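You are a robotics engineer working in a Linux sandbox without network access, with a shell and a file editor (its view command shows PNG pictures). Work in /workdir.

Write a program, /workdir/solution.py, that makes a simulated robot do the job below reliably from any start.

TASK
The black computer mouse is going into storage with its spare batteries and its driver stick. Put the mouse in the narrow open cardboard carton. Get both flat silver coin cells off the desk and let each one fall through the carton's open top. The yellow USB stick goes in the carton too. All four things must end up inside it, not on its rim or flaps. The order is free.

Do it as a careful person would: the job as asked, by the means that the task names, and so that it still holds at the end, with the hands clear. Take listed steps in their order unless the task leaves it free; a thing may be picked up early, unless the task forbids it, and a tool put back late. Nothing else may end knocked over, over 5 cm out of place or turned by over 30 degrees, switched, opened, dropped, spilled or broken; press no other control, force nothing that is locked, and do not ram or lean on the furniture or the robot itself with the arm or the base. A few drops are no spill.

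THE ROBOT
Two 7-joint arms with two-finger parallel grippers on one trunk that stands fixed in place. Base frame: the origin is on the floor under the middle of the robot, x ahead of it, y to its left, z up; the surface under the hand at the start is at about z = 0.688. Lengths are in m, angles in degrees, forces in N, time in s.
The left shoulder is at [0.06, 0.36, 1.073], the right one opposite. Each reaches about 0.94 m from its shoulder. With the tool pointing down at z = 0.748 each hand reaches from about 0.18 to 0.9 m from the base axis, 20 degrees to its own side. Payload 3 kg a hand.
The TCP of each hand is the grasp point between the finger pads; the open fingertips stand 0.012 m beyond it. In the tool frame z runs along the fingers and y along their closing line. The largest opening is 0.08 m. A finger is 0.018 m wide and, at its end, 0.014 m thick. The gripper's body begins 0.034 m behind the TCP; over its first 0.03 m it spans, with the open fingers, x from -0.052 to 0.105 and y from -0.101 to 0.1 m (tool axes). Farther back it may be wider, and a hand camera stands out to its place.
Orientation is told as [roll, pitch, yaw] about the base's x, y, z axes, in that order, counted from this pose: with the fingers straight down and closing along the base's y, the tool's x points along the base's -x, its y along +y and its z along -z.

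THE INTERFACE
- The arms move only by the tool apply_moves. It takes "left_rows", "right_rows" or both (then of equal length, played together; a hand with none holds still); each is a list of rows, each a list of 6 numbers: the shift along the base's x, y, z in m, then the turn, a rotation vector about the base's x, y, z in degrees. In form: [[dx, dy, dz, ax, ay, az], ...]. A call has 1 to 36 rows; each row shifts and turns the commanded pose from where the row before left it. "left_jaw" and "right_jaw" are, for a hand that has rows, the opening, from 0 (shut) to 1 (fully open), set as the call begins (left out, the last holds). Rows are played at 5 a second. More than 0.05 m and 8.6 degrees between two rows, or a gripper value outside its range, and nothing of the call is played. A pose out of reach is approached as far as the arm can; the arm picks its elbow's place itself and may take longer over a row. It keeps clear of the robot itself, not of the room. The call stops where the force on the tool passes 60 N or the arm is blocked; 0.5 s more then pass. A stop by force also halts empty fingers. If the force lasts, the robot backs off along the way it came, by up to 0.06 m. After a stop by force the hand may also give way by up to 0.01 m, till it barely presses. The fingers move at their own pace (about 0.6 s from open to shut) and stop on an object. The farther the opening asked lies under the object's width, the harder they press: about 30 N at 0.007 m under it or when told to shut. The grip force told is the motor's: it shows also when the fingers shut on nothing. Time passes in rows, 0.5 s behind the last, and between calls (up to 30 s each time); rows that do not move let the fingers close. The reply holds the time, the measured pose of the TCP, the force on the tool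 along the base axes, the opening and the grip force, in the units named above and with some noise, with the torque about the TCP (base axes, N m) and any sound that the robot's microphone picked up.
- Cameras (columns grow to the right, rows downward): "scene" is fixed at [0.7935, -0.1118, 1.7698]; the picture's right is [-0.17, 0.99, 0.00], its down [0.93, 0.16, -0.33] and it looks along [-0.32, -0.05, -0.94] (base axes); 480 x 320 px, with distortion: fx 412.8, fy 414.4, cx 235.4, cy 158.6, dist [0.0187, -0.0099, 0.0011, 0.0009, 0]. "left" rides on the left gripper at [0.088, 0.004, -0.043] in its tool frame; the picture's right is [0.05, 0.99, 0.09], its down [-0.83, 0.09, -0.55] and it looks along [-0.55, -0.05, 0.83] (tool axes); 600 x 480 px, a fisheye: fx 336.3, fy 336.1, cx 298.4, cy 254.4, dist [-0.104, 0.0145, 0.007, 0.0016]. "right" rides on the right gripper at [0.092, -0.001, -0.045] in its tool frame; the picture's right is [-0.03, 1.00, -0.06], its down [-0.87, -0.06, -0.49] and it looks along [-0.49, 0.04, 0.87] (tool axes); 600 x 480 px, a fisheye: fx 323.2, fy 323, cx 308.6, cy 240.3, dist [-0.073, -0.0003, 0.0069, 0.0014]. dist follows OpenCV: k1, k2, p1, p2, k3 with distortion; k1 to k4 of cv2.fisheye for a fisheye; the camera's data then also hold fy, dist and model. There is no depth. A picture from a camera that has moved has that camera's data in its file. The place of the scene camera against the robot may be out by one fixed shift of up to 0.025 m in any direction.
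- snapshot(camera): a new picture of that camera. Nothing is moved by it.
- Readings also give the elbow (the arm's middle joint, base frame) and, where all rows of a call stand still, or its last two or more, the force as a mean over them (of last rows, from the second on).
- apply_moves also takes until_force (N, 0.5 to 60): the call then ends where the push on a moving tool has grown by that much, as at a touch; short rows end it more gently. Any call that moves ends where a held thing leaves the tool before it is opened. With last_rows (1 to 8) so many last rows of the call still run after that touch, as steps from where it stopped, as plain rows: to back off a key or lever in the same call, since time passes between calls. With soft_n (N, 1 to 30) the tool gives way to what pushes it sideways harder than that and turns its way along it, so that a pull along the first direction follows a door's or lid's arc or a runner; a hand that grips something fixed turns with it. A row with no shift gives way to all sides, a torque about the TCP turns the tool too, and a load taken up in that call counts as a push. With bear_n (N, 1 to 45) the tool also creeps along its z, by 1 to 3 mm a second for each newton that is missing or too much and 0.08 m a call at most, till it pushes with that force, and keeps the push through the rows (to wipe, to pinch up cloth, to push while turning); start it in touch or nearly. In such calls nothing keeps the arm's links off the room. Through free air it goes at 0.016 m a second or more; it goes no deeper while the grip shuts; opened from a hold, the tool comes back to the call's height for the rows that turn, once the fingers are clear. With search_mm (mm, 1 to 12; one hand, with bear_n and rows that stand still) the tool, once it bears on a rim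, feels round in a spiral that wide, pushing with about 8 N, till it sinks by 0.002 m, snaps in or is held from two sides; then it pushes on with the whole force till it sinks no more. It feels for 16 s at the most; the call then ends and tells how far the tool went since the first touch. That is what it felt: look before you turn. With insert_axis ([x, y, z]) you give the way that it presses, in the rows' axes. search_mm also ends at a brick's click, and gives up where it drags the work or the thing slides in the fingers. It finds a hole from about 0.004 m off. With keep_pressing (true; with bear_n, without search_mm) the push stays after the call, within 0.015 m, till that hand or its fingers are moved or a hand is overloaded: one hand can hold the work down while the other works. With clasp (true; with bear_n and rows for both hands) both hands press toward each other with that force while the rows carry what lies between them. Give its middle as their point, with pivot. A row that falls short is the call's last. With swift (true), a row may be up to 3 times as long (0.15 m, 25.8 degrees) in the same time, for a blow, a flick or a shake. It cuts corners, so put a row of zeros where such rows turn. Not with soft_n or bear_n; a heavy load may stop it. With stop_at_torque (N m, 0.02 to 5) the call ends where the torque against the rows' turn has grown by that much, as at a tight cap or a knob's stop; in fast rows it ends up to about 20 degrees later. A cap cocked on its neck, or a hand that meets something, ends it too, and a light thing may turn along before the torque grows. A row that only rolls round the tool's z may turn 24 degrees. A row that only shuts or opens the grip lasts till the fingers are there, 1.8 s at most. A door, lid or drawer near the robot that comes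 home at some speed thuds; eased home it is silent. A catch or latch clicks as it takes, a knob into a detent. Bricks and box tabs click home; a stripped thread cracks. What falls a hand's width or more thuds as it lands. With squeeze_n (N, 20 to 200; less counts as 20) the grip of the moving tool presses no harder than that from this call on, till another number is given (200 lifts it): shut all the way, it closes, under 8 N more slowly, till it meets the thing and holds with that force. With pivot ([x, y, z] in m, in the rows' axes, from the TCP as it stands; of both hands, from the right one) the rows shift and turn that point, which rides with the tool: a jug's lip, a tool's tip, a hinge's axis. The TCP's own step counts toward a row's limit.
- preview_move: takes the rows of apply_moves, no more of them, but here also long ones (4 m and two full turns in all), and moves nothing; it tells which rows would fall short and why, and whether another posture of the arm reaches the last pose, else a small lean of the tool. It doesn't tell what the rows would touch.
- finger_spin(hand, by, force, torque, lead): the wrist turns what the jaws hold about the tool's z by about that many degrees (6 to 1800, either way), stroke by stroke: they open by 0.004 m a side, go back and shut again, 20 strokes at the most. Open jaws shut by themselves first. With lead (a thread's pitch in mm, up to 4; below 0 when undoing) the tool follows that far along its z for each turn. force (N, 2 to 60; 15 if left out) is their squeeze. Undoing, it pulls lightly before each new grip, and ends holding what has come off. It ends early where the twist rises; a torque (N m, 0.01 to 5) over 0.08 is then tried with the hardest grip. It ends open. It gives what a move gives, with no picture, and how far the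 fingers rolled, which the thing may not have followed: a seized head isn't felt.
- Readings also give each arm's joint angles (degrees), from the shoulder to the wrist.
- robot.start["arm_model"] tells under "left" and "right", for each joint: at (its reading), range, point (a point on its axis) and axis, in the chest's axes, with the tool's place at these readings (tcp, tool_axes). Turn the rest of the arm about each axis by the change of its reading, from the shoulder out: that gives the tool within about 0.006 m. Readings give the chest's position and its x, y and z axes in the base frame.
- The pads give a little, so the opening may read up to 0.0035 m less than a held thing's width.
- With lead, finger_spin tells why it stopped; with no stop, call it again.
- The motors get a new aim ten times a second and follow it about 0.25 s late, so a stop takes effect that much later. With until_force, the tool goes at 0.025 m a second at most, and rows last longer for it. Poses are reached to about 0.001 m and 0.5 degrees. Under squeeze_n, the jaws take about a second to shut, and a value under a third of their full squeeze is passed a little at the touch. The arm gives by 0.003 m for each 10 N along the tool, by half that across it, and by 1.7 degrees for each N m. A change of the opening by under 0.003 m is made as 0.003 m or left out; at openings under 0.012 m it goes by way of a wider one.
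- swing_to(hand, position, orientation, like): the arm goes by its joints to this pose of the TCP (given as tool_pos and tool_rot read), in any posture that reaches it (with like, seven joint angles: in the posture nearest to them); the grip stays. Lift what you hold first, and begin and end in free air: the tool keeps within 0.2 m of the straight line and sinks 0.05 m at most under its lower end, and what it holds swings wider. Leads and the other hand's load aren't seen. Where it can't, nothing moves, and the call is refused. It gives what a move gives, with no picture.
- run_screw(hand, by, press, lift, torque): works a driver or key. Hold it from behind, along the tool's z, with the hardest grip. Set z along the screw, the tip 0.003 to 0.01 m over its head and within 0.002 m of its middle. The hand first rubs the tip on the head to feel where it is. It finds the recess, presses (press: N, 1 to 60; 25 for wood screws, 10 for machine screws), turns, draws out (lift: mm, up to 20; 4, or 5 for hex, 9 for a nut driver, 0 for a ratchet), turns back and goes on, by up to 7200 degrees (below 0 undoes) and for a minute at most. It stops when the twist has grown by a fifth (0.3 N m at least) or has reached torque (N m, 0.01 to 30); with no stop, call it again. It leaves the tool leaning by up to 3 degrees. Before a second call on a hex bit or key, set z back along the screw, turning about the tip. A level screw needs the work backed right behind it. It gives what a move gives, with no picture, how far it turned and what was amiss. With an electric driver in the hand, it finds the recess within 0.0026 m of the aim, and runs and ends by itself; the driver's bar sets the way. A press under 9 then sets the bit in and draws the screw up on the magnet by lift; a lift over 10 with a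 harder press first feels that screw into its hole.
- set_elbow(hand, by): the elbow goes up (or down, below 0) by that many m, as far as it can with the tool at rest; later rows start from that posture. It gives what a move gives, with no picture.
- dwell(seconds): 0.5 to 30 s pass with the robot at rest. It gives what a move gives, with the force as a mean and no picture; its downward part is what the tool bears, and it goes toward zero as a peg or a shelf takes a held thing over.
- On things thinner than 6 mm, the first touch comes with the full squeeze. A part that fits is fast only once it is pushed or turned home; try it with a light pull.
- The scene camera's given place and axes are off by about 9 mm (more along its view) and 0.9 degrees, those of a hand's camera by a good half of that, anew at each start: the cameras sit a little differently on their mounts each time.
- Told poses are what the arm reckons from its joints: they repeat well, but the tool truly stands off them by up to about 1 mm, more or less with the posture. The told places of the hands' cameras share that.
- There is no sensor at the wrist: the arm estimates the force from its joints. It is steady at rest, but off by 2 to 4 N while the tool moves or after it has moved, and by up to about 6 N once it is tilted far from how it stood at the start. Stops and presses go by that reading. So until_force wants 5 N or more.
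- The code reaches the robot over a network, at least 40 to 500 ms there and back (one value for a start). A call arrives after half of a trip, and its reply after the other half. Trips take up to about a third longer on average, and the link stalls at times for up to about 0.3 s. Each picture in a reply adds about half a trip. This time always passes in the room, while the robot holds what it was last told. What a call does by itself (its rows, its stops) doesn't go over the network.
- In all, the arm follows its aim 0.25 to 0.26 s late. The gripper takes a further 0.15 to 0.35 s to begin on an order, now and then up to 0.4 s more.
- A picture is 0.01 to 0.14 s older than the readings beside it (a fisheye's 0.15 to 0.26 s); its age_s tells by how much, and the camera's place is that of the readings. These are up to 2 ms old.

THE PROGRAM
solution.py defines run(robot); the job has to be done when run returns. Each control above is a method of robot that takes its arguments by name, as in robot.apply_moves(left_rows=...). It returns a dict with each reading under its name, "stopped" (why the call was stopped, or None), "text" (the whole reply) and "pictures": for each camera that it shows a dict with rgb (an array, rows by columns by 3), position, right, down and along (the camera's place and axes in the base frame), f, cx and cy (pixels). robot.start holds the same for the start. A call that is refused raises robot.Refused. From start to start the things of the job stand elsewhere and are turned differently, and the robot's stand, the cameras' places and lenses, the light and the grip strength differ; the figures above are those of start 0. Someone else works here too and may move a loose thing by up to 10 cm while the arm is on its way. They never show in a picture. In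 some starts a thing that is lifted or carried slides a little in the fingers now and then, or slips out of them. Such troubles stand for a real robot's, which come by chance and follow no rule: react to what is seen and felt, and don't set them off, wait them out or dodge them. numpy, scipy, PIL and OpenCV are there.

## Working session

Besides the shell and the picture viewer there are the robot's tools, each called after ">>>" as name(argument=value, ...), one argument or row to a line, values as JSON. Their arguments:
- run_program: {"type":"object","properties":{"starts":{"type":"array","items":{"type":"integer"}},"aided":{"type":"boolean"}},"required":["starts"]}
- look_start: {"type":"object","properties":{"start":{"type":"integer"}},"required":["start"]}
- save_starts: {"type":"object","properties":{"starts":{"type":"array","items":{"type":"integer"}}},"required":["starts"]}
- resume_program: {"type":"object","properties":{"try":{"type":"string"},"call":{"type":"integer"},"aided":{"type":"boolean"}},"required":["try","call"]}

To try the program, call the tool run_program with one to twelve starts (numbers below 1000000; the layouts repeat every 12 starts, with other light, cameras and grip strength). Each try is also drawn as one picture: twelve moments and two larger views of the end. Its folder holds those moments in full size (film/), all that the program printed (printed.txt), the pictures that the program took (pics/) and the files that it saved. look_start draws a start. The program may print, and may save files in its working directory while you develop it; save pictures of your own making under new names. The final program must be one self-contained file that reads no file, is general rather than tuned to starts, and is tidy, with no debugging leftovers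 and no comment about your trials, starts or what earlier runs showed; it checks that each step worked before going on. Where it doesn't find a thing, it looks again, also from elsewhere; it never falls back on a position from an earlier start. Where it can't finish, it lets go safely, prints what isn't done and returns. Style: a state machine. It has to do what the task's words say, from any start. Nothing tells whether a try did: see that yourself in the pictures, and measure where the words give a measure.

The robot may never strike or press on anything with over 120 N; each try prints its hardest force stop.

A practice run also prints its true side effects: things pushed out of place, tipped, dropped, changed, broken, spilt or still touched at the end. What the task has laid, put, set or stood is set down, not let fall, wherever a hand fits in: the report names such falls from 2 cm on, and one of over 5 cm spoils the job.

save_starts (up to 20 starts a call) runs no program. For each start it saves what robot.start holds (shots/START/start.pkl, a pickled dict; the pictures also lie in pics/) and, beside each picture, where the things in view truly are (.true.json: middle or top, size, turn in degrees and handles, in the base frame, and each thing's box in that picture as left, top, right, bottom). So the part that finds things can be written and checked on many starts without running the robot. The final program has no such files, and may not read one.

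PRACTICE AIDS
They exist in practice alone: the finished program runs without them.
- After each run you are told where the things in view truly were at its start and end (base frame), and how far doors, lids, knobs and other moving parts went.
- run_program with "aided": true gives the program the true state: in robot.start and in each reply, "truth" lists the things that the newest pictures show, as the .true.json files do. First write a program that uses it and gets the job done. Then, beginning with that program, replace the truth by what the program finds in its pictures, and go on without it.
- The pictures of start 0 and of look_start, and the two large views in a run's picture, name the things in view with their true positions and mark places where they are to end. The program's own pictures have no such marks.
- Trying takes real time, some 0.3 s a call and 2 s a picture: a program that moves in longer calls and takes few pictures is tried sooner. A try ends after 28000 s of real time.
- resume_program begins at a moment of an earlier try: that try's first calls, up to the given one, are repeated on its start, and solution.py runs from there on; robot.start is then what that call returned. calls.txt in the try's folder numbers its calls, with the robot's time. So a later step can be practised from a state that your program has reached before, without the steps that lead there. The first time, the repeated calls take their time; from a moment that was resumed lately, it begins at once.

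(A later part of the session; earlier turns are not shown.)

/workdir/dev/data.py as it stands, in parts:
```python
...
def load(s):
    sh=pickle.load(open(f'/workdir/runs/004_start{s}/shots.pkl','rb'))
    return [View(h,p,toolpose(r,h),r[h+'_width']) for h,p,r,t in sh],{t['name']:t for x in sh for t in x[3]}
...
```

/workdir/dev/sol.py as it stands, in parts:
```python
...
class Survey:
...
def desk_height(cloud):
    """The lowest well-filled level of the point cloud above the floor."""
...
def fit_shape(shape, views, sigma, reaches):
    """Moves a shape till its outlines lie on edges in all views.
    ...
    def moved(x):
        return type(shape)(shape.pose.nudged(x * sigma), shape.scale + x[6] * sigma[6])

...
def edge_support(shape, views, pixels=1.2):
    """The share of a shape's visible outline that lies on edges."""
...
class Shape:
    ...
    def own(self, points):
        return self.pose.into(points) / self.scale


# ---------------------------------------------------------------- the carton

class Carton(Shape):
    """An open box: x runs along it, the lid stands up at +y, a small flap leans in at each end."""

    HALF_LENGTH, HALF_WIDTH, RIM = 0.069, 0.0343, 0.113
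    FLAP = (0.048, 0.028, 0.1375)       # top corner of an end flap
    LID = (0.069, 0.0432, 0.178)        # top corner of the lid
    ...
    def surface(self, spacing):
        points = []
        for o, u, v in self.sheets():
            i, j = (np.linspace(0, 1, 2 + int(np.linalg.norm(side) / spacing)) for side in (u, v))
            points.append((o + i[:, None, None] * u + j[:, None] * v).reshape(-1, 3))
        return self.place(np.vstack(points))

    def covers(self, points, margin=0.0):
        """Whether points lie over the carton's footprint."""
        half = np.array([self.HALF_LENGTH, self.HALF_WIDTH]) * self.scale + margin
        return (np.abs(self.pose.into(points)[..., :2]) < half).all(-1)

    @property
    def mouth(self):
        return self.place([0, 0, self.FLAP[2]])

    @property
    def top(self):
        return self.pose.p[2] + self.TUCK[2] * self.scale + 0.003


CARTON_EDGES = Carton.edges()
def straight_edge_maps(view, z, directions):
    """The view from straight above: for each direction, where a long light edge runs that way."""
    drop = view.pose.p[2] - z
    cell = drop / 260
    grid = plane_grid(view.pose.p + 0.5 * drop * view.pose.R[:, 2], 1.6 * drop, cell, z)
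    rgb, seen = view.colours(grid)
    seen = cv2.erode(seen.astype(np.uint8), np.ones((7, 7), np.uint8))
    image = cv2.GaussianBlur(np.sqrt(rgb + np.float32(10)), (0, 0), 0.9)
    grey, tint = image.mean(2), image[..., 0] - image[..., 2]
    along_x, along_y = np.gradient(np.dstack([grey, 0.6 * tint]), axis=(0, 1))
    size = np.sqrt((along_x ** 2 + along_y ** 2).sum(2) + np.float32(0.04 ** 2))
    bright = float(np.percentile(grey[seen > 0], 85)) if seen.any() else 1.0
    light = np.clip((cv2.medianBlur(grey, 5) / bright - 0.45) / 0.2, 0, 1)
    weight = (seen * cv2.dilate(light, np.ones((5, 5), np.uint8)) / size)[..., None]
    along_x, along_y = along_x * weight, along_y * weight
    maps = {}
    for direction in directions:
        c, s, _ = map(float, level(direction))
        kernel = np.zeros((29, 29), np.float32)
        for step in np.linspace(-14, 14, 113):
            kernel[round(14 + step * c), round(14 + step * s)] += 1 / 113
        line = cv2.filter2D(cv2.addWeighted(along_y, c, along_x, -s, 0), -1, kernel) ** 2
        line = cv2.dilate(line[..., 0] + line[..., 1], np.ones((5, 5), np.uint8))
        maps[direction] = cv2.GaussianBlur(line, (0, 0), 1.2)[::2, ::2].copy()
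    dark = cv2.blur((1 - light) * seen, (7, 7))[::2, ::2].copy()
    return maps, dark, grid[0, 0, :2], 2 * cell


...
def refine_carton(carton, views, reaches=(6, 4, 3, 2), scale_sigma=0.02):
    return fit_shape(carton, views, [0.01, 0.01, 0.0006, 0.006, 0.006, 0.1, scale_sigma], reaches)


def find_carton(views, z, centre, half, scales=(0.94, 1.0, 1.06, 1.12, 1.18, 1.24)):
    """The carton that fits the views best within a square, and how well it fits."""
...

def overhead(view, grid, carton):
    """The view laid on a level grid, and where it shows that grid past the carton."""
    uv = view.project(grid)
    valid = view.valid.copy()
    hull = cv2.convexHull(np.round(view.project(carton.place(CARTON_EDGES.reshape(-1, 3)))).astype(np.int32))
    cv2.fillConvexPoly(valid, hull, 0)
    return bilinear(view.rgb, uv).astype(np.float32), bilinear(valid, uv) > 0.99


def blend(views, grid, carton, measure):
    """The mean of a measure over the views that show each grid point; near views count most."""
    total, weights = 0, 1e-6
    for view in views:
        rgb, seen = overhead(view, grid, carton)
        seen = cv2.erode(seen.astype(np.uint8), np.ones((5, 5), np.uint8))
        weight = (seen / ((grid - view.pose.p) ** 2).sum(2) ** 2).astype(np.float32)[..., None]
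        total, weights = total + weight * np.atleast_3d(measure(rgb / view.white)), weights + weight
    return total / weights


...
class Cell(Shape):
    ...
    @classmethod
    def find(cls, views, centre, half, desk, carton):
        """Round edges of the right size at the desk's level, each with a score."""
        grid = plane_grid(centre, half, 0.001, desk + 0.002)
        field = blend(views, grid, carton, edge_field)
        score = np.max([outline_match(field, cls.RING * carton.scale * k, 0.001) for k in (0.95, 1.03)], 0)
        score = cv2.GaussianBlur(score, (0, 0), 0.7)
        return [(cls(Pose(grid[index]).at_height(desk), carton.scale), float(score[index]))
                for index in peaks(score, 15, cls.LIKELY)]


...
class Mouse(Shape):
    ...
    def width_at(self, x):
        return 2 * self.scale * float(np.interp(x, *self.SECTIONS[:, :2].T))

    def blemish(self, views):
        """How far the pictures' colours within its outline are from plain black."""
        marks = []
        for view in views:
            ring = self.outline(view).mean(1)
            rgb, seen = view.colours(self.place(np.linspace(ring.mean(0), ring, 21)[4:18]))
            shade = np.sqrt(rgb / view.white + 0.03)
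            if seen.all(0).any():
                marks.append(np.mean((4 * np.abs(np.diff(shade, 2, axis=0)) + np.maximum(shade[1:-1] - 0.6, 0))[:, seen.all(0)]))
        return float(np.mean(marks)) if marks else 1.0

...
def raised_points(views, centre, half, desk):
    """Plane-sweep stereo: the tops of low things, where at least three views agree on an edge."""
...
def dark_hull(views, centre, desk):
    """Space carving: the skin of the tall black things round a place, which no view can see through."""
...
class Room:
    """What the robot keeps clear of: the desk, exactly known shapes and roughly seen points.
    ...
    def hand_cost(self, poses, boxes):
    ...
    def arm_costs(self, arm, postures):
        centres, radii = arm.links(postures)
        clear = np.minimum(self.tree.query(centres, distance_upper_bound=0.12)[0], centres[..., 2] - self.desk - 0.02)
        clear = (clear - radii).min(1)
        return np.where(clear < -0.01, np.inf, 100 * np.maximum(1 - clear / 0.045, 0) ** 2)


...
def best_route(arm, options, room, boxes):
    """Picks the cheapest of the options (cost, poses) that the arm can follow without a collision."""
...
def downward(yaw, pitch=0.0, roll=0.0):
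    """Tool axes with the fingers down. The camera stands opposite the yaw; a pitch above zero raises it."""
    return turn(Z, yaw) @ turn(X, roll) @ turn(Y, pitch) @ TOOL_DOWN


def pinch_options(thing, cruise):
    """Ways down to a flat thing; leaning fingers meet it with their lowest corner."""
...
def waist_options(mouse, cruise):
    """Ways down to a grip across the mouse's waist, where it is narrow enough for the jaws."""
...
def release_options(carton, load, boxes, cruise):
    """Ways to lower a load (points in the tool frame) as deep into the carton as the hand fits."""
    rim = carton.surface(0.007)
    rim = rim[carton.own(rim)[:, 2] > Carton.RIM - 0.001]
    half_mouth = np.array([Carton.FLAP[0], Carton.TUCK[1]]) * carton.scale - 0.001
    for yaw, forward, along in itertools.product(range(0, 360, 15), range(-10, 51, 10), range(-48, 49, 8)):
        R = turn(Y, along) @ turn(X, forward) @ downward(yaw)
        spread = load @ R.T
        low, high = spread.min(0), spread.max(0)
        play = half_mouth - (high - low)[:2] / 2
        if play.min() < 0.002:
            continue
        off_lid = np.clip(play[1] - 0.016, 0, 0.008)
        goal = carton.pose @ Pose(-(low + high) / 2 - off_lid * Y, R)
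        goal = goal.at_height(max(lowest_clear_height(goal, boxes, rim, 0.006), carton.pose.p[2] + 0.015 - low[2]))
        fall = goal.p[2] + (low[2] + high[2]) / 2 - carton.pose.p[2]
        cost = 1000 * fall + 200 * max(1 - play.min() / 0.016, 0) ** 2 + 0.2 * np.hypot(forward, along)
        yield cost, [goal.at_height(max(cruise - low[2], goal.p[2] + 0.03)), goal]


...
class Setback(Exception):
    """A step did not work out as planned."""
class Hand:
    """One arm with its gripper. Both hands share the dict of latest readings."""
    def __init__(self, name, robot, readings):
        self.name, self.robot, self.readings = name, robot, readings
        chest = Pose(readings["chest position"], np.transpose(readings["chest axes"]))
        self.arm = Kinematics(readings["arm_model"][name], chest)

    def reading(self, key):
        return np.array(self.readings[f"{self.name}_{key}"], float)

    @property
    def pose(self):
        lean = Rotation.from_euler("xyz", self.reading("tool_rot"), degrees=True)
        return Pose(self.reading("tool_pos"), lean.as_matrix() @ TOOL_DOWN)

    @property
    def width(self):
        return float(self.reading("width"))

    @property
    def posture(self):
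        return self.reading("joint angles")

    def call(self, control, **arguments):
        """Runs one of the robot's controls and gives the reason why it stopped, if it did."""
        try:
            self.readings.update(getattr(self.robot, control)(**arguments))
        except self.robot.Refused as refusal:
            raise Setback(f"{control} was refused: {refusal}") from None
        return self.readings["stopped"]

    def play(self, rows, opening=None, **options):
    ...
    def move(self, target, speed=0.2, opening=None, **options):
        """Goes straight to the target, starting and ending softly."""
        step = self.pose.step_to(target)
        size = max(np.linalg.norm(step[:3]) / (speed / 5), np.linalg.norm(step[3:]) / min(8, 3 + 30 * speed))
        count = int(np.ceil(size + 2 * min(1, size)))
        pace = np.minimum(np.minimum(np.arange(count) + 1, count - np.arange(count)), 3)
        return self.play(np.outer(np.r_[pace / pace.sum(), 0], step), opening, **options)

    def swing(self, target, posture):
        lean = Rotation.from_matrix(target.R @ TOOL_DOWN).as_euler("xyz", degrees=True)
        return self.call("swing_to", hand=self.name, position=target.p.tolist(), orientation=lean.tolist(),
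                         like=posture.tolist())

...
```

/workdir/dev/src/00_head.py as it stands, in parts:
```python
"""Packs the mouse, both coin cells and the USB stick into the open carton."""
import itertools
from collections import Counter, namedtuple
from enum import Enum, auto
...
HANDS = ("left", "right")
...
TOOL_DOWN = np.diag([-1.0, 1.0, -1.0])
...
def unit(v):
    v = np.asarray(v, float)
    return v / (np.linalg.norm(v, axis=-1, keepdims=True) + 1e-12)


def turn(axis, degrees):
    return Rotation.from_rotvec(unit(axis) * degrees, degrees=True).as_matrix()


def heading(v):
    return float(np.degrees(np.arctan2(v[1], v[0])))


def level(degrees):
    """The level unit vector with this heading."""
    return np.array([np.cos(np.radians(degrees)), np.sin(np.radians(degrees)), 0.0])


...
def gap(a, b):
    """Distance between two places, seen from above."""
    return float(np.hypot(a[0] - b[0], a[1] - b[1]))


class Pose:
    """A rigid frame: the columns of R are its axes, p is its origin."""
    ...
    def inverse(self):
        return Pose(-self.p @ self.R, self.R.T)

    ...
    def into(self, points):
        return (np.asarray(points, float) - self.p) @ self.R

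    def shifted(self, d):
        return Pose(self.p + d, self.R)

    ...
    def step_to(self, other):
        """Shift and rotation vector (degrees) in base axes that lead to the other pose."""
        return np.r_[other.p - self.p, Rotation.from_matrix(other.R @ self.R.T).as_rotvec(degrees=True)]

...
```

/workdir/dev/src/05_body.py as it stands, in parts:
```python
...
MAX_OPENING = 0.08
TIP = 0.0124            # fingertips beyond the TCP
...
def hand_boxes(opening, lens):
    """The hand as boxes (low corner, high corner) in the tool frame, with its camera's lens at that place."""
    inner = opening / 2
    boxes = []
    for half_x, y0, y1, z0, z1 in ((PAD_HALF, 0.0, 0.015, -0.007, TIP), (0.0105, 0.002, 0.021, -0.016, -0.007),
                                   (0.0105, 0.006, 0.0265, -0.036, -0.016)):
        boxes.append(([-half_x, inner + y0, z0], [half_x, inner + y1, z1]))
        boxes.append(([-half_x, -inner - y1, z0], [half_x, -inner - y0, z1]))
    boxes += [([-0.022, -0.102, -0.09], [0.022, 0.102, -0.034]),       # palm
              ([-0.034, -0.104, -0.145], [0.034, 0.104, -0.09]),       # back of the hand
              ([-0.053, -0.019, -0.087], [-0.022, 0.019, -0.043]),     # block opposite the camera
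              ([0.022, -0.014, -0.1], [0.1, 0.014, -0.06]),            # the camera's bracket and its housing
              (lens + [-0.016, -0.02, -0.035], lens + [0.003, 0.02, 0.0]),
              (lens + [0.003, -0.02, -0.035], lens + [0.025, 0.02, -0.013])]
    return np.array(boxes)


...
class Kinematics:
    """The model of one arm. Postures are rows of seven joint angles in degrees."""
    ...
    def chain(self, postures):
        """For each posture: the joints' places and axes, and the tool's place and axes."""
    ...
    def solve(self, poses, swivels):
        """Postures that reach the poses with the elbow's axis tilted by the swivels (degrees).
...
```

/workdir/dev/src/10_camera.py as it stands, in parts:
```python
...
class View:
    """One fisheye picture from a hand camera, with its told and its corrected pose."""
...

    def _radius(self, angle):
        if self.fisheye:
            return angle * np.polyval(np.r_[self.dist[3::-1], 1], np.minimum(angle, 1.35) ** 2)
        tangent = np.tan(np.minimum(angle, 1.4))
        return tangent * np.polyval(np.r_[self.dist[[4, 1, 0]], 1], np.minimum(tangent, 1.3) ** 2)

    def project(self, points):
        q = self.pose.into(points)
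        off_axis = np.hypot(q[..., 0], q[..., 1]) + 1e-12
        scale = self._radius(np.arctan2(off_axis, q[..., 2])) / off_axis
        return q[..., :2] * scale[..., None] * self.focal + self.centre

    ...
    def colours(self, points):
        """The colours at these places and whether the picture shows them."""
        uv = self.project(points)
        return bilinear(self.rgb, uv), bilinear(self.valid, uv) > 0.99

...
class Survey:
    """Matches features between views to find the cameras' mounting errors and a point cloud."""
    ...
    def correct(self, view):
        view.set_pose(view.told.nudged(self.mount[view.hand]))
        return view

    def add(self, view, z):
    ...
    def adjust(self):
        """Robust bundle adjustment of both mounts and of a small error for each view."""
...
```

```bash
cd /workdir/dev && python3 - <<'E'
s=open('/workdir/dev/src/05_body.py').read()
s=s.replace('''              ([0.022, -0.014, -0.1], [0.1, 0.014, -0.06]),            # the camera's bracket and its housing
''','''              ([0.022, -0.014, -0.1], [0.062, 0.014, -0.074]),         # the camera's bracket and its housing
              ([0.062, -0.014, -0.09], [0.09, 0.014, -0.06]),
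''')
open('/workdir/dev/src/05_body.py','w').write(s)
s=open('/workdir/dev/src/30_room.py').read()
s=s.replace('0.2 * np.hypot(forward, along)','0.5 * np.hypot(forward, along)')
open('/workdir/dev/src/30_room.py','w').write(s)
s=open('/workdir/dev/src/40_hand.py').read()
s=s.replace('''        self.arm = Kinematics(readings["arm_model"][name], chest)
''','''        self.arm = Kinematics(readings["arm_model"][name], chest)
        self.side = float(np.sign(self.arm.shoulder[1]))
        self.lens = self.pose.inverse() @ self.view(readings).pose
        self.load = None            # the held thing, placed in the tool frame
        self.grip_width = 0.0

    def view(self, reply):
        return View(self.name, reply["pictures"][self.name], self.pose, self.width)

    def boxes(self, opening=None):
        return hand_boxes(self.width if opening is None else opening, self.lens.p)

    def boxes_with_load(self):
        if self.load is None:
            return self.boxes()
        return np.vstack([self.boxes(), [(self.load.points.min(0), self.load.points.max(0))]])
''')
open('/workdir/dev/src/40_hand.py','w').write(s)
s=open('/workdir/dev/src/20_carton.py').read()
s=s.replace('''        return self.pose.into(points) / self.scale
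''','''        return self.pose.into(points) / self.scale

    def carried(self, frame):
        """The same shape with its pose taken from within the frame to the outside."""
        return type(self)(frame @ self.pose, self.scale)

    @property
    def points(self):
        return self.place(self.SKIN)
''')
open('/workdir/dev/src/20_carton.py','w').write(s)
s=open('/workdir/dev/src/10_camera.py').read()
s=s.replace('''    def _radius(self, angle):''','''    def without(self, points):
        """A copy that is blind where the hull of these points stands in the way."""
        masked = copy.copy(self)
        hull = cv2.convexHull(np.round(self.project(points)).astype(np.int32))
        masked.valid = cv2.polylines(cv2.fillConvexPoly(self.valid.copy(), hull, 0), [hull], True, 0, 2)
        return masked

    def _radius(self, angle):''')
open('/workdir/dev/src/10_camera.py','w').write(s)
s=open('/workdir/dev/src/00_head.py').read()
s=s.replace('import itertools\n','import copy\nimport itertools\n')
open('/workdir/dev/src/00_head.py','w').write(s)
s=open('/workdir/dev/src/28_find.py').read()
a=s.index('def overhead'); b=s.index('def blend')
s=s[:a]+s[b:]
s=s.replace('def blend(views, grid, carton, measure)','def blend(views, grid, measure)').replace('overhead(view, grid, carton)','view.colours(grid)').replace('grid, carton, ','grid, ').replace('desk, carton)','desk, scale)').replace('carton.scale','scale')
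open('/workdir/dev/src/28_find.py','w').write(s)
E
cat > src/50_job.py <<'E'
# ---------------------------------------------------------------- the job

class State(Enum):
    SURVEY = auto()         # calibrate the cameras, find the desk and the carton
    SEARCH = auto()         # look for the things that are still out
    CHOOSE = auto()         # take a close look at the next thing
    PICK = auto()
    HAND_OVER = auto()      # regrip the mouse by its nose, so that it goes in tail first
    RELEASE = auto()
    CHECK = auto()          # make sure that nothing is left outside
    RECOVER = auto()
    FINISH = auto()
    END = auto()


class Job:
    """The state machine. Each state is a method that gives the next state or raises Setback."""

    WANTED = {Stick: 1, Cell: 2, Mouse: 1}
    MAX_SETBACKS = 20
    # places of the TCP for an overview (x, outward y, outward yaw, pitch); the last is where a hand waits
    STATIONS = ((0.5, 0.44, -35, 12), (0.55, 0.22, 0, 22), (0.53, 0.04, 35, 4), (0.42, 0.4, 10, 0))

    def __init__(self, robot):
        self.robot = robot
        readings = dict(robot.start)
        self.hands = [Hand(name, robot, readings) for name in HANDS]
        self.survey = Survey()
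        self.overview_height = float(np.mean([hand.pose.p[2] for hand in self.hands]))
        self.desk = self.carton = None
        self.clutter = self.tall_clutter = np.zeros((0, 3))
        self.overview = []
        self.candidates = []            # (thing, score), as seen from afar
        self.thing = self.hand = None
        self.left_out = Counter(self.WANTED)
        self.visits = Counter()

    def run(self):
        steps = {State.SURVEY: self.do_survey, State.SEARCH: self.do_search, State.CHOOSE: self.do_choose,
                 State.PICK: self.do_pick, State.HAND_OVER: self.do_hand_over, State.RELEASE: self.do_release,
                 State.CHECK: self.do_check, State.RECOVER: self.do_recover, State.FINISH: self.do_finish}
        state = State.SURVEY
        while state is not State.END:
            self.visits[state] += 1
            try:
                state = steps[state]()
            except Setback as setback:
                print(f"{state.name.lower()}: {setback}")
                state = State.RECOVER if self.visits[State.RECOVER] < self.MAX_SETBACKS else State.FINISH

    # ---- the room and the ways through it

    def other(self, hand):
        return self.hands[1 - self.hands.index(hand)]

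    def nearest_hands(self, place):
        return sorted(self.hands, key=lambda hand: gap(hand.arm.shoulder, place))

    def room(self, *more):
        exact = np.vstack([self.carton.surface(0.004), *more])
        return Room(self.desk, exact, np.vstack([self.clutter, self.tall_clutter]))

    def cruise_height(self):
        return self.carton.top + 0.05

    def plan(self, hand, options, boxes, what, room=None):
        route = best_route(hand.arm, options, room or self.room(), boxes)
        if route.poses is None:
            raise Setback(f"the {hand.name} hand finds no free way {what}")
        return route

    def station(self, hand, number, shift=(0, 0, 0)):
        x, y, yaw, pitch = self.STATIONS[number]
        pose = Pose([x, hand.side * y, self.overview_height], downward(hand.side * yaw, pitch)).shifted(shift)
        return pose, hand.arm.solve([pose], [0])[0][0]

    def park(self, hand):
        hand.swing(*self.station(hand, -1))

    def travel(self, hand, route, room=None):
        """Swings to the start of a route, by way of the waiting place if the direct way is not free."""
        room = room or self.room()
        for last_try in (False, True):
            postures = np.linspace(hand.posture, route.posture, 30)
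            poses = [Pose(p, R) for p, R in zip(*hand.arm.chain(postures)[2:])]
            if room.hand_cost(poses[1:], hand.boxes_with_load()) < 60 and room.arm_costs(hand.arm, postures[1:]).max() < 100:
                return hand.swing(route.poses[0], route.posture)
            if not last_try:
                self.park(hand)
        raise Setback(f"the way of the {hand.name} hand is not free")

    # ---- looking

    def look(self, hand):
        hand.play(np.zeros((1, 6)))
        return self.survey.correct(hand.view(self.robot.snapshot(camera=hand.name)))

    def look_from(self, hand, eye, target):
        """A picture of the target with the camera at or near the eye; None if it cannot get there."""
        options = []
        for yaw, pitch, back in itertools.product(range(-150, 180, 30), (-25, -10, 5, 20), (0, 0.05, 0.1, 0.16)):
            R, place = downward(yaw, pitch), eye + back * unit(hand.arm.shoulder + 0.2 * Z - eye)
            askew = np.degrees(np.arccos(unit(target - place) @ R @ hand.lens.R @ unit([0, -0.15, 1])))
            if askew < 28:
                options.append((askew + 0.15 * abs(yaw) + 600 * back, [Pose(place - R @ hand.lens.p, R)]))
        route = best_route(hand.arm, options, self.room(), hand.boxes_with_load())
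        if route.poses is None:
            return None
        self.travel(hand, route)
        return self.look(hand)

    def look_round(self, hand, target, offsets):
        views = (self.look_from(hand, target + offset, target) for offset in np.array(offsets))
        return [view for view in views if view is not None]

    def take_overview(self, shift):
        views = []
        for hand in self.hands:
            self.park(hand)
        for hand, number in itertools.product(self.hands, range(len(self.STATIONS))):
            hand.swing(*self.station(hand, number, shift))
            views.append(self.look(hand))
        return views

    def find(self, kind, views, centre, half):
        """Things of a kind that lie on the desk outside the carton, each with its score."""
        views = [view.without(self.carton.points) for view in views]
        found = kind.find(views, centre, half, self.desk, self.carton.scale) if views else []
        return [(thing, score) for thing, score in found if not self.carton.covers(thing.pose.p)]

    def follow(self, thing, views, half):
        """The thing as the views show it now, if it is still about there."""
        found = [other for other, score in self.find(type(thing), views, thing.pose.p, half) if score > thing.CERTAIN]
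        return min(found, key=lambda other: gap(other.pose.p, thing.pose.p), default=None)

    def unobstructed(self, view):
        for hand in self.hands:
            if hand.load is not None:
                view = view.without(hand.pose.out(hand.load.points))
        return view

    def locate_carton(self, hand):
        """Looks at the carton from close by, and for it if it has been moved."""
        toward = level(heading(hand.arm.shoulder - self.carton.pose.p))
        views = []
        for swing in (-50, 50, 0):
            eye = self.carton.mouth + 0.2 * turn(Z, swing) @ toward + (0.32 if hand.load else 0.25) * Z
            view = self.look_from(hand, eye, self.carton.place(0.09 * Z))
            views += [self.unobstructed(view)] if view else []
            carton = refine_carton(self.carton, views, scale_sigma=0.003)
            if len(views) >= 2 and edge_support(carton, views) > 0.72:
                break
        else:
            carton, support = find_carton(views, self.desk, self.carton.pose.p, 0.2, [self.carton.scale])
            if support < 0.65:
                raise Setback("the carton is not to be seen")
        self.carton = carton

    # ---- the states

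    def do_survey(self):
        views = self.take_overview(0.04 * min(self.visits[State.SURVEY] - 1, 1) * level(130 * self.visits[State.SURVEY]))
        if not self.survey.views:
            views += [View(h.name, self.robot.start["pictures"][h.name], *self.start_tool(h)) for h in self.hands]
        for view in views:
            self.survey.add(view, self.overview_height - 0.45)
        self.survey.adjust()
        self.desk = desk_height(self.survey.cloud)
        if self.desk is None:
            raise Setback("the desk is not to be seen")
        for hand in self.hands:
            hand.lens = next(v.tool.inverse() @ v.pose for v in views if v.hand == hand.name)
        self.overview = views
        for side in (1, -1):
            centre = np.array([0.7, 0.25 * side, self.desk])
            near = sorted(views, key=lambda view: gap(view.pose.p, centre))[:5]
            carton, support = find_carton(near, self.desk, centre, 0.4)
            if support > 0.7:
                break
        else:
            raise Setback("the carton is not to be seen")
        self.carton = carton
        low = [raised_points([v for v in views if v.pose.p[1] * side > -0.1], [0.65, 0.39 * side], 0.4, self.desk)
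               for side in (1, -1)]
        high = self.survey.cloud[(self.survey.cloud[:, 2] > self.desk + 0.07) & (self.survey.cloud[:, 0] > 0.7)]
        self.clutter = np.vstack(low + [high])
        self.clutter = self.clutter[~carton.covers(self.clutter, 0.025)]
        return State.SEARCH

    def start_tool(self, hand):
        first = Hand(hand.name, self.robot, self.robot.start)
        return first.pose, first.width

    def do_search(self):
        if not self.overview:
            hand = self.nearest_hands(self.carton.pose.p + 0.1 * Y)[0]
            first = 40 * self.visits[State.SEARCH]
            ring = [0.17 * level(first + a) + 0.42 * Z for a in (0, 90, 180, 270)]
            self.overview = self.take_overview(0.03 * level(first)) + self.look_round(hand, self.carton.pose.p, ring)
        self.candidates = [pair for kind in +self.left_out
                           for pair in self.find(kind, self.overview, [0.6, -0.2 if kind is Mouse else 0.1], 0.65 if kind is Mouse else 0.5)]
        self.overview = []
        return State.CHOOSE

    def do_choose(self):
        kind = next((kind for kind in self.WANTED if self.left_out[kind]), None)
        if kind is None:
            return State.CHECK
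        pair = max((pair for pair in self.candidates if isinstance(pair[0], kind)), key=lambda pair: pair[1], default=None)
        if pair is None:
            raise Setback(f"no {kind.NAME} is to be seen")
        self.candidates.remove(pair)
        place = pair[0].pose.p
        if kind is Mouse:
            self.hand = self.other(self.nearest_hands(self.carton.pose.p + 0.1 * Y)[0])
            out = self.hand.side
            offsets = [(-0.1, -0.14 * out, 0.42), (0.04, 0.02 * out, 0.48), (-0.08, 0.17 * out, 0.5), (-0.24, 0.07 * out, 0.48),
                       (-0.1, 0.03 * out, 0.46)]
        else:
            self.hand = self.nearest_hands((place + self.carton.pose.p) / 2 + 0.1 * Y)[0]
            away = level(heading(place - self.carton.pose.p))
            offsets = [0.09 * turn(Z, swing) @ away + (self.cruise_height() - self.desk + 0.07) * Z for swing in (-60, 60)]
        self.park(self.other(self.hand))
        views = self.look_round(self.hand, place, offsets)
        self.thing = self.follow(pair[0], views, 0.2 if kind is Mouse else 0.14)
        if self.thing is None:
            return State.CHOOSE
        if kind is Mouse:
            self.tall_clutter = dark_hull(views + [v for v in self.survey.views if v.hand == self.hand.name], place, self.desk)
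            self.tall_clutter = self.tall_clutter[np.linalg.norm(self.tall_clutter - self.thing.pose.p, axis=1) > 0.11]
            for mouse in (pair[0], self.thing):
                self.clutter = self.clutter[(np.abs(mouse.own(self.clutter)[:, :2]) > (0.07, 0.048)).any(1)]
        return State.PICK

    def do_pick(self):
        hand, thing = self.hand, self.thing
        is_mouse = isinstance(thing, Mouse)
        if is_mouse:
            opening, options = MAX_OPENING, waist_options(thing, self.desk + 0.4)
        else:
            opening, options = thing.WIDTH * thing.scale + 0.014, pinch_options(thing, self.cruise_height())
        room = self.room(*(other.points for other, score in self.candidates
                           if score > other.CERTAIN and gap(other.pose.p, thing.pose.p) > 0.012))
        route = self.plan(hand, options, hand.boxes(opening), f"to the {thing.NAME}", room)
        self.travel(hand, route)
        hand.way_back = [route.poses[0]]
        hand.reach(route.poses[1], 0.12, opening, until_force=None)
        seen = self.follow(thing, [self.look(hand)], 0.1 if is_mouse else 0.05)
        if seen is None or gap(seen.pose.p, thing.pose.p) > 0.006:
            self.candidates.append((thing, 1.0))
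            raise Setback(f"the {thing.NAME} is no longer where it was")
        shift = (seen.pose.p - thing.pose.p) * [0.7, 0.7, 0]
        near, goal = (pose.shifted(shift) for pose in route.poses[2:])
        hand.way_back += [route.poses[1], near]
        hand.reach(near, 0.06)
        if is_mouse:
            if hand.move(goal, 0.02, until_force=6):
                self.candidates.append((thing, 1.0))
                raise Setback("the fingers met something on the way down")
            expected = thing.width_at(thing.own(goal.p)[0])
        else:
            hand.move(goal.shifted(0.007 * Z), 0.03)
            hand.play(np.tile([0, 0, -0.001, 0, 0, 0], (14, 1)), until_force=5)
            expected = thing.WIDTH * thing.scale
        width = hand.set_opening(0, squeeze_n=30 if is_mouse else 20)
        hand.load = type(thing)(hand.pose.inverse() @ thing.pose.shifted(shift), thing.scale)
        hand.grip_width = width
        if abs(width - expected + 0.001) > 0.005:
            hand.let_go(opening)
            self.candidates.append((thing, 1.0))
            raise Setback(f"the fingers missed the {thing.NAME}")
        hand.back_out()
        hand.check_grip()
        return State.HAND_OVER if is_mouse else State.RELEASE

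    def refit_load(self, holder, views):
        """Corrects the mouse's place in the fingers by what the views show."""
        mouse = holder.load.carried(holder.pose)
        fit = fit_shape(mouse, views, [0.004, 0.001, 0.004, 0.02, 0.1, 0.02, 0.002], (14, 9, 5, 3))
        holder.load = fit.carried(holder.pose.inverse())
        return fit

    def do_hand_over(self):
        giver, taker = self.hand, self.other(self.hand)
        scale = giver.load.scale
        nose_grip = Pose([0.025 * scale + TIP, 0, 0.009 * scale], downward(180, -90))
        stand_off = Pose(-0.11 * Z)
        self.park(taker)
        for x, y, yaw in itertools.product((0.5, 0.44), (0.08, 0.0), (90, 110)):
            meeting = Pose([x, taker.side * y, self.cruise_height() + 0.05], turn(Z, taker.side * yaw) @ turn(Y, -45))
            offer = best_route(giver.arm, [(0, [meeting @ giver.load.pose.inverse()])], self.room(), giver.boxes_with_load())
            fetch = best_route(taker.arm, [(0, [meeting @ nose_grip @ stand_off, meeting @ nose_grip])], self.room(),
                               taker.boxes(MAX_OPENING))
            if offer.cost + fetch.cost < 60:
                break
        else:
            raise Setback("the hands find no place to meet")
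        self.travel(giver, offer)
        giver.check_grip()
        taker.set_opening(MAX_OPENING)
        self.travel(taker, fetch, self.room(giver.pose.out(giver.load.points)))
        taker.way_back = [taker.pose]
        mouse = self.refit_load(giver, [self.look(taker), self.look(giver)])
        taker.reach(mouse.pose @ nose_grip @ Pose(-0.045 * Z), 0.06)
        mouse = self.refit_load(giver, [self.look(taker), self.look(giver)])
        giver.check_grip()
        taker.reach(mouse.pose @ nose_grip, 0.025, until_force=6)
        width = taker.set_opening(0, squeeze_n=30)
        if abs(width - mouse.width_at(0.025) + 0.001) > 0.005:
            taker.set_opening(MAX_OPENING)
            raise Setback("the second hand missed the mouse")
        taker.load, taker.grip_width = mouse.carried(taker.pose.inverse()), width
        taker.way_back = []
        self.hand = taker
        giver.let_go(MAX_OPENING)
        giver.reach(giver.pose @ Pose(-0.07 * Z), 0.05)
        giver.reach(giver.pose @ Pose(-0.08 * Z), 0.15)
        taker.check_grip()
        self.refit_load(taker, [self.look(taker), self.look(giver)])
        self.park(giver)
        return State.RELEASE

    def do_release(self):
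        hand = self.hand
        opening = hand.grip_width + 0.009
        boxes = hand.boxes(opening)
        options = release_options(self.carton, hand.load.points, boxes, self.carton.top + 0.025)
        route = self.plan(hand, options, boxes, "into the carton")
        self.travel(hand, route)
        view = self.unobstructed(self.look(hand))
        hand.check_grip()
        print("carton support", edge_support(self.carton, [view]))
        hand.way_back = [route.poses[0]]
        hand.reach(route.poses[1], 0.025, until_force=6)
        hand.check_grip()
        self.left_out[type(hand.load)] -= 1
        hand.let_go(opening)
        hand.back_out()
        self.look(hand)
        return State.CHOOSE

    def do_check(self):
        self.locate_carton(self.hand)
        return State.FINISH

    def do_recover(self):
        for hand in self.hands:
            hand.back_out()
        if self.carton is None:
            return State.SURVEY
        if self.hand is not None and self.hand.load is not None:
            return State.RELEASE
        kind = next((kind for kind in self.WANTED if self.left_out[kind]), None)
        return State.CHOOSE if any(type(thing) is kind for thing, _ in self.candidates) else State.SEARCH

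    def do_finish(self):
        for hand in self.hands:
            self.park(hand)
        print("left out:", {k.NAME: n for k, n in self.left_out.items()})
        return State.END


def run(robot):
    Job(robot).run()
E
python3 - <<'E'
s=open('/workdir/dev/src/40_hand.py').read()
a=s.index('    def swing(')
s=s[:a]+'''    def is_at(self, target, tolerance=0.004):
        step = self.pose.step_to(target)
        return np.linalg.norm(step[:3]) < tolerance and np.linalg.norm(step[3:]) < 3

    def reach(self, target, speed, opening=None, **options):
        stopped = self.move(target, speed, opening, **{k: v for k, v in options.items() if v is not None})
        self.check_grip()
        if not self.is_at(target):
            raise Setback(f"the {self.name} hand fell short of its aim: {stopped or 'out of reach'}")

    def swing(self, target, posture):
        if self.is_at(target) and np.abs(self.posture - posture)[3:].max() < 8:
            return
        lean = Rotation.from_matrix(target.R @ TOOL_DOWN).as_euler("xyz", degrees=True)
        stopped = self.call("swing_to", hand=self.name, position=target.p.tolist(), orientation=lean.tolist(),
                            like=posture.tolist())
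        self.check_grip()
        if not self.is_at(target):
            raise Setback(f"the {self.name} hand fell short of its aim: {stopped or 'out of reach'}")

    def back_out(self):
        """Returns to free air along the way that it came."""
        while self.way_back:
            target = self.way_back.pop()
            self.move(target, float(np.clip(np.linalg.norm(target.p - self.pose.p), 0.04, 0.15)))

    def set_opening(self, opening, **options):
        self.play(np.zeros((6, 6)), opening, **options)
        return self.width

    def let_go(self, opening):
        self.load = None
        self.set_opening(opening)

    def check_grip(self):
        if self.load is not None and self.width < 0.5 * self.grip_width:
            name, self.load = self.load.NAME, None
            raise Setback(f"the {name} slipped out of the fingers")


'''
open('/workdir/dev/src/40_hand.py','w').write(s)
s=open('/workdir/dev/src/20_carton.py').read()
s=s.replace('''    @property
    def mouth(self):''','''    @property
    def points(self):
        return self.place(CARTON_EDGES.reshape(-1, 3))

    @property
    def mouth(self):''')
open('/workdir/dev/src/20_carton.py','w').write(s)
E
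cat > log.py <<'E'


# ======== dev logging
import pickle, time, traceback
np.set_printoptions(precision=4,suppress=True,linewidth=250)
LOG=[]; SHOTS=[]; LAST={}; TRUE={}
NAMES={'mouse':'M','open game pad carton':'K','old coin cell':'O','coin cell':'C','usb stick':'U'}
_print=print
def log(*a): LOG.append('%6.1f #%d '%(LAST.get('time',0),LAST.get('n',0))+' '.join(str(x) for x in a))
def print(*a): log('PRINT',*a); _print(*a)
def rp(p): return '%s%s'%(np.round(p.p,3).tolist(),np.round(Rotation.from_matrix(p.R@TOOL_DOWN).as_euler('xyz',degrees=True)).astype(int).tolist())
class Spy:
    def __init__(s,r): s._r=r; s.start=r.start; s.Refused=r.Refused; LAST.update({k:v for k,v in r.start.items() if k not in('pictures','truth','arm_model')}); LAST['n']=0; s._truth(r.start); [SHOTS.append((h,r.start['pictures'][h],dict(LAST),r.start.get('truth'))) for h in HANDS]
    def _truth(s,r):
        for t in r.get('truth') or []:
            if t['name'] in NAMES:
                o=TRUE.get(t['name']); TRUE[t['name']]=t
                if o is None or np.abs(np.subtract(o['centre'],t['centre'])).max()>.0015: log('   TRUE',NAMES[t['name']],t['centre'],t['yaw'],t['tilt'])
    def __getattr__(s,n):
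        def f(**k):
            LAST['n']+=1
            r=getattr(s._r,n)(**k)
            if n=='snapshot':
                SHOTS.append((k['camera'],r['pictures'][k['camera']],dict(LAST),r.get('truth'))); log('  snap',len(SHOTS)-1,k['camera']); s._truth(r)
            else:
                LAST.update({a:v for a,v in r.items() if a not in('pictures','truth')})
                h=k.get('hand') or ('left' if 'left_rows' in k else 'right')
                heard=[l for l in r['text'].split('\n') if 'heard' in l]
                if n!='apply_moves' or len(k[h+'_rows'])>1 or heard or r['stopped']:
                    log(' ',n[:5],h[0],r[h+'_tool_pos'],np.round(r[h+'_tool_rot']).astype(int).tolist(),'w',r[h+'_width'],'F',r[h+'_wrist_force'],(r['stopped'] or '')[:90],heard or '')
            return r
        return f
def _wrap(cls,name,show):
    g=getattr(cls,name)
    def f(*a,**k):
        if name.startswith('do_'): log('==',name)
        t=time.process_time(); r=g(*a,**k)
        if show: log('   >',name,show(r,*a),'%.1fs'%(time.process_time()-t))
        return r
    setattr(cls,name,f)
for n in dir(Job):
    if n.startswith('do_'): _wrap(Job,n,None)
for cls in [c for c in list(globals().values()) if isinstance(c,type) and c.__name__ in('Job','Scene','Workplace')]:
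    if hasattr(cls,'find'): _wrap(cls,'find',lambda r,s,kind,*a:(kind.NAME,[(np.round(t.pose.p[:2],4).tolist(),round(heading(t.pose.R[:,0])),round(float(sc),2)) for t,sc in sorted(r,key=lambda x:-x[1])[:4]]))
    if hasattr(cls,'plan'): _wrap(cls,'plan',lambda r,*a:(round(r.cost),rp(r.poses[-1]),np.round(r.posture).astype(int).tolist()))
    if hasattr(cls,'refit_load'): _wrap(cls,'refit_load',lambda r,s,h,v:(np.round(r.place([0,0,.0185]),4).tolist(),rp(h.load.pose.inverse()),round(float(edge_support(r,v)),2)))
def run(robot):
    job=None
    try:
        job=Job(Spy(robot)); job.run()
    finally:
        sc=getattr(job,'scene',job)
        if sc is not None and sc.carton is not None: log('desk',sc.desk,'carton',sc.carton.place([0,0.0047,0.0965]),heading(sc.carton.pose.R[:,0]),sc.carton.scale,'cpu',time.process_time())
        open('log.txt','w').write('\n'.join(LOG)+'\n'); pickle.dump(SHOTS,open('shots.pkl','wb'))
        if sc is not None and sc.carton is not None: pickle.dump(dict(mount=sc.survey.mount,desk=sc.desk,carton=(sc.carton.pose.p,sc.carton.pose.R,sc.carton.scale),clutter=sc.clutter,tall=sc.tall_clutter),open('state.pkl','wb'))
E
echo 'cd /workdir/dev; cat src/*.py > sol.py; cat sol.py log.py > ../solution.py' > dev.sh; sed -i 's/MAX_SETBACKS = 20/MAX_SETBACKS = 6/' src/50_job.py; sh dev.sh; python3 -m pyflakes sol.py 2>/dev/null; python3 -c "import sol"; df -h /workdir | tail -1
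```

```text
/dev/vda        252G  2.3G   79G   3% /
```

>>> run_program(
  starts=[0],
  aided=true,
)

```text
start 0: the program crashed; ended at 203 s after 94 calls; force stops 0; side effects: none; picture: runs/007_start0/film.png
truly, at the start (base frame, m): mouse middle [0.517, -0.54, 0.709], turned -86.0 degrees; open game pad carton middle [0.673, 0.11, 0.787], turned 178.0 degrees; old coin cell middle [0.497, 0.098, 0.692], turned 3.0 degrees; coin cell middle [0.57, 0.117, 0.692], turned 112.0 degrees; usb stick middle [0.577, -0.029, 0.695], turned -53.0 degrees; monitor screen middle [0.824, -0.46, 0.923], turned to -0.0 degrees (shut -4.0, open 16.0); front keyboard h key middle [0.549, -0.26, 0.715], slid to -0.0 (shut 0.0, open 0.003); front keyboard n key middle [0.532, -0.27, 0.715], slid to -0.0 (shut 0.0, open 0.003); front keyboard b key middle [0.531, -0.252, 0.715], slid to -0.0 (shut 0.0, open 0.003); front keyboard j key middle [0.55, -0.278, 0.715], slid to -0.0 (shut 0.0, open 0.003); front keyboard space key middle [0.514, -0.256, 0.716], slid to -0.0 (shut 0.0, open 0.003); front keyboard y key middle [0.567, -0.255, 0.716], slid to -0.0 (shut 0.0, open 0.003); front keyboard g key middle [0.548, -0.243, 0.715], slid to -0.0 (shut 0.0, open 0.003); front keyboard u key middle [0.568, -0.272, 0.716], slid to -0.0 (shut 0.0, open 0.003); front keyboard m key middle [0.533, -0.288, 0.715], slid to -0.0 (shut 0.0, open 0.003); front keyboard v key middle [0.53, -0.235, 0.715], slid to -0.0 (shut 0.0, open 0.003)
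truly, at the end (base frame, m): mouse middle [0.517, -0.54, 0.709], turned -86.0 degrees; open game pad carton middle [0.673, 0.11, 0.787], turned 178.0 degrees; coin cell middle [0.593, 0.029, 0.692], turned 112.0 degrees; tester remote middle [0.59, 0.266, 0.705], turned -90.0 degrees; blue patch lead right plug middle [0.497, 0.329, 0.694], turned -77.0 degrees; battery tester test button middle [0.698, 0.293, 0.711], slid to -0.0 (shut 0.0, open 0.002); front keyboard backtick key middle [0.578, -0.139, 0.716], slid to -0.0 (shut 0.0, open 0.003); battery tester middle [0.721, 0.27, 0.708], turned -135.0 degrees; front keyboard left control key middle [0.507, -0.145, 0.716], slid to -0.0 (shut 0.0, open 0.003); front keyboard escape key middle [0.595, -0.138, 0.716], slid to -0.0 (shut 0.0, open 0.003); front keyboard tab key middle [0.56, -0.145, 0.716], slid to -0.0 (shut 0.0, open 0.003); rear keyboard left control key middle [0.649, -0.118, 0.716], slid to -0.0 (shut 0.0, open 0.003); front keyboard caps lock key middle [0.543, -0.148, 0.715], slid to -0.0 (shut 0.0, open 0.003); front keyboard left shift key middle [0.526, -0.153, 0.716], slid to -0.0 (shut 0.0, open 0.003); front keyboard one key middle [0.579, -0.157, 0.716], slid to -0.0 (shut 0.0, open 0.003); rear keyboard left shift key middle [0.667, -0.126, 0.716], slid to -0.0 (shut 0.0, open 0.003)
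truly, parts that move: monitor screen turns from -4 (shut) to 16 (open) degrees: -0 at the start, -0 to -0 on the way, -0 at the end; front keyboard h key slides from 0 (shut) to 3 (open) mm: -0 at the start, -0 to -0 on the way, -0 at the end; front keyboard n key slides from 0 (shut) to 3 (open) mm: -0 at the start, -0 to -0 on the way, -0 at the end; front keyboard b key slides from 0 (shut) to 3 (open) mm: -0 at the start, -0 to -0 on the way, -0 at the end; front keyboard j key slides from 0 (shut) to 3 (open) mm: -0 at the start, -0 to -0 on the way, -0 at the end; front keyboard space key slides from 0 (shut) to 3 (open) mm: -0 at the start, -0 to -0 on the way, -0 at the end; front keyboard y key slides from 0 (shut) to 3 (open) mm: -0 at the start, -0 to -0 on the way, -0 at the end; front keyboard g key slides from 0 (shut) to 3 (open) mm: -0 at the start, -0 to -0 on the way, -0 at the end
carton support 0.6755849
carton support 0.7657775
pick: the fingers missed the coin cell
Traceback (most recent call last):
  File "solution.py", line 1528, in run
    job=Job(Spy(robot)); job.run()
                         ~~~~~~~^^
  File "solution.py", line 1160, in run
    state = steps[state]()
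  File "solution.py", line 1515, in f
    t=time.process_time(); r=g(*a,**k)
                             ~^^^^^^^^
  File "solution.py", line 1462, in do_recover
    hand.back_out()
    ~~~~~~~~~~~~~^^
  File "solution.py", line 1097, in back_out
    while self.way_back:
          ^^^^^^^^^^^^^
AttributeError: 'Hand' object has no attribute 'way_back'
```

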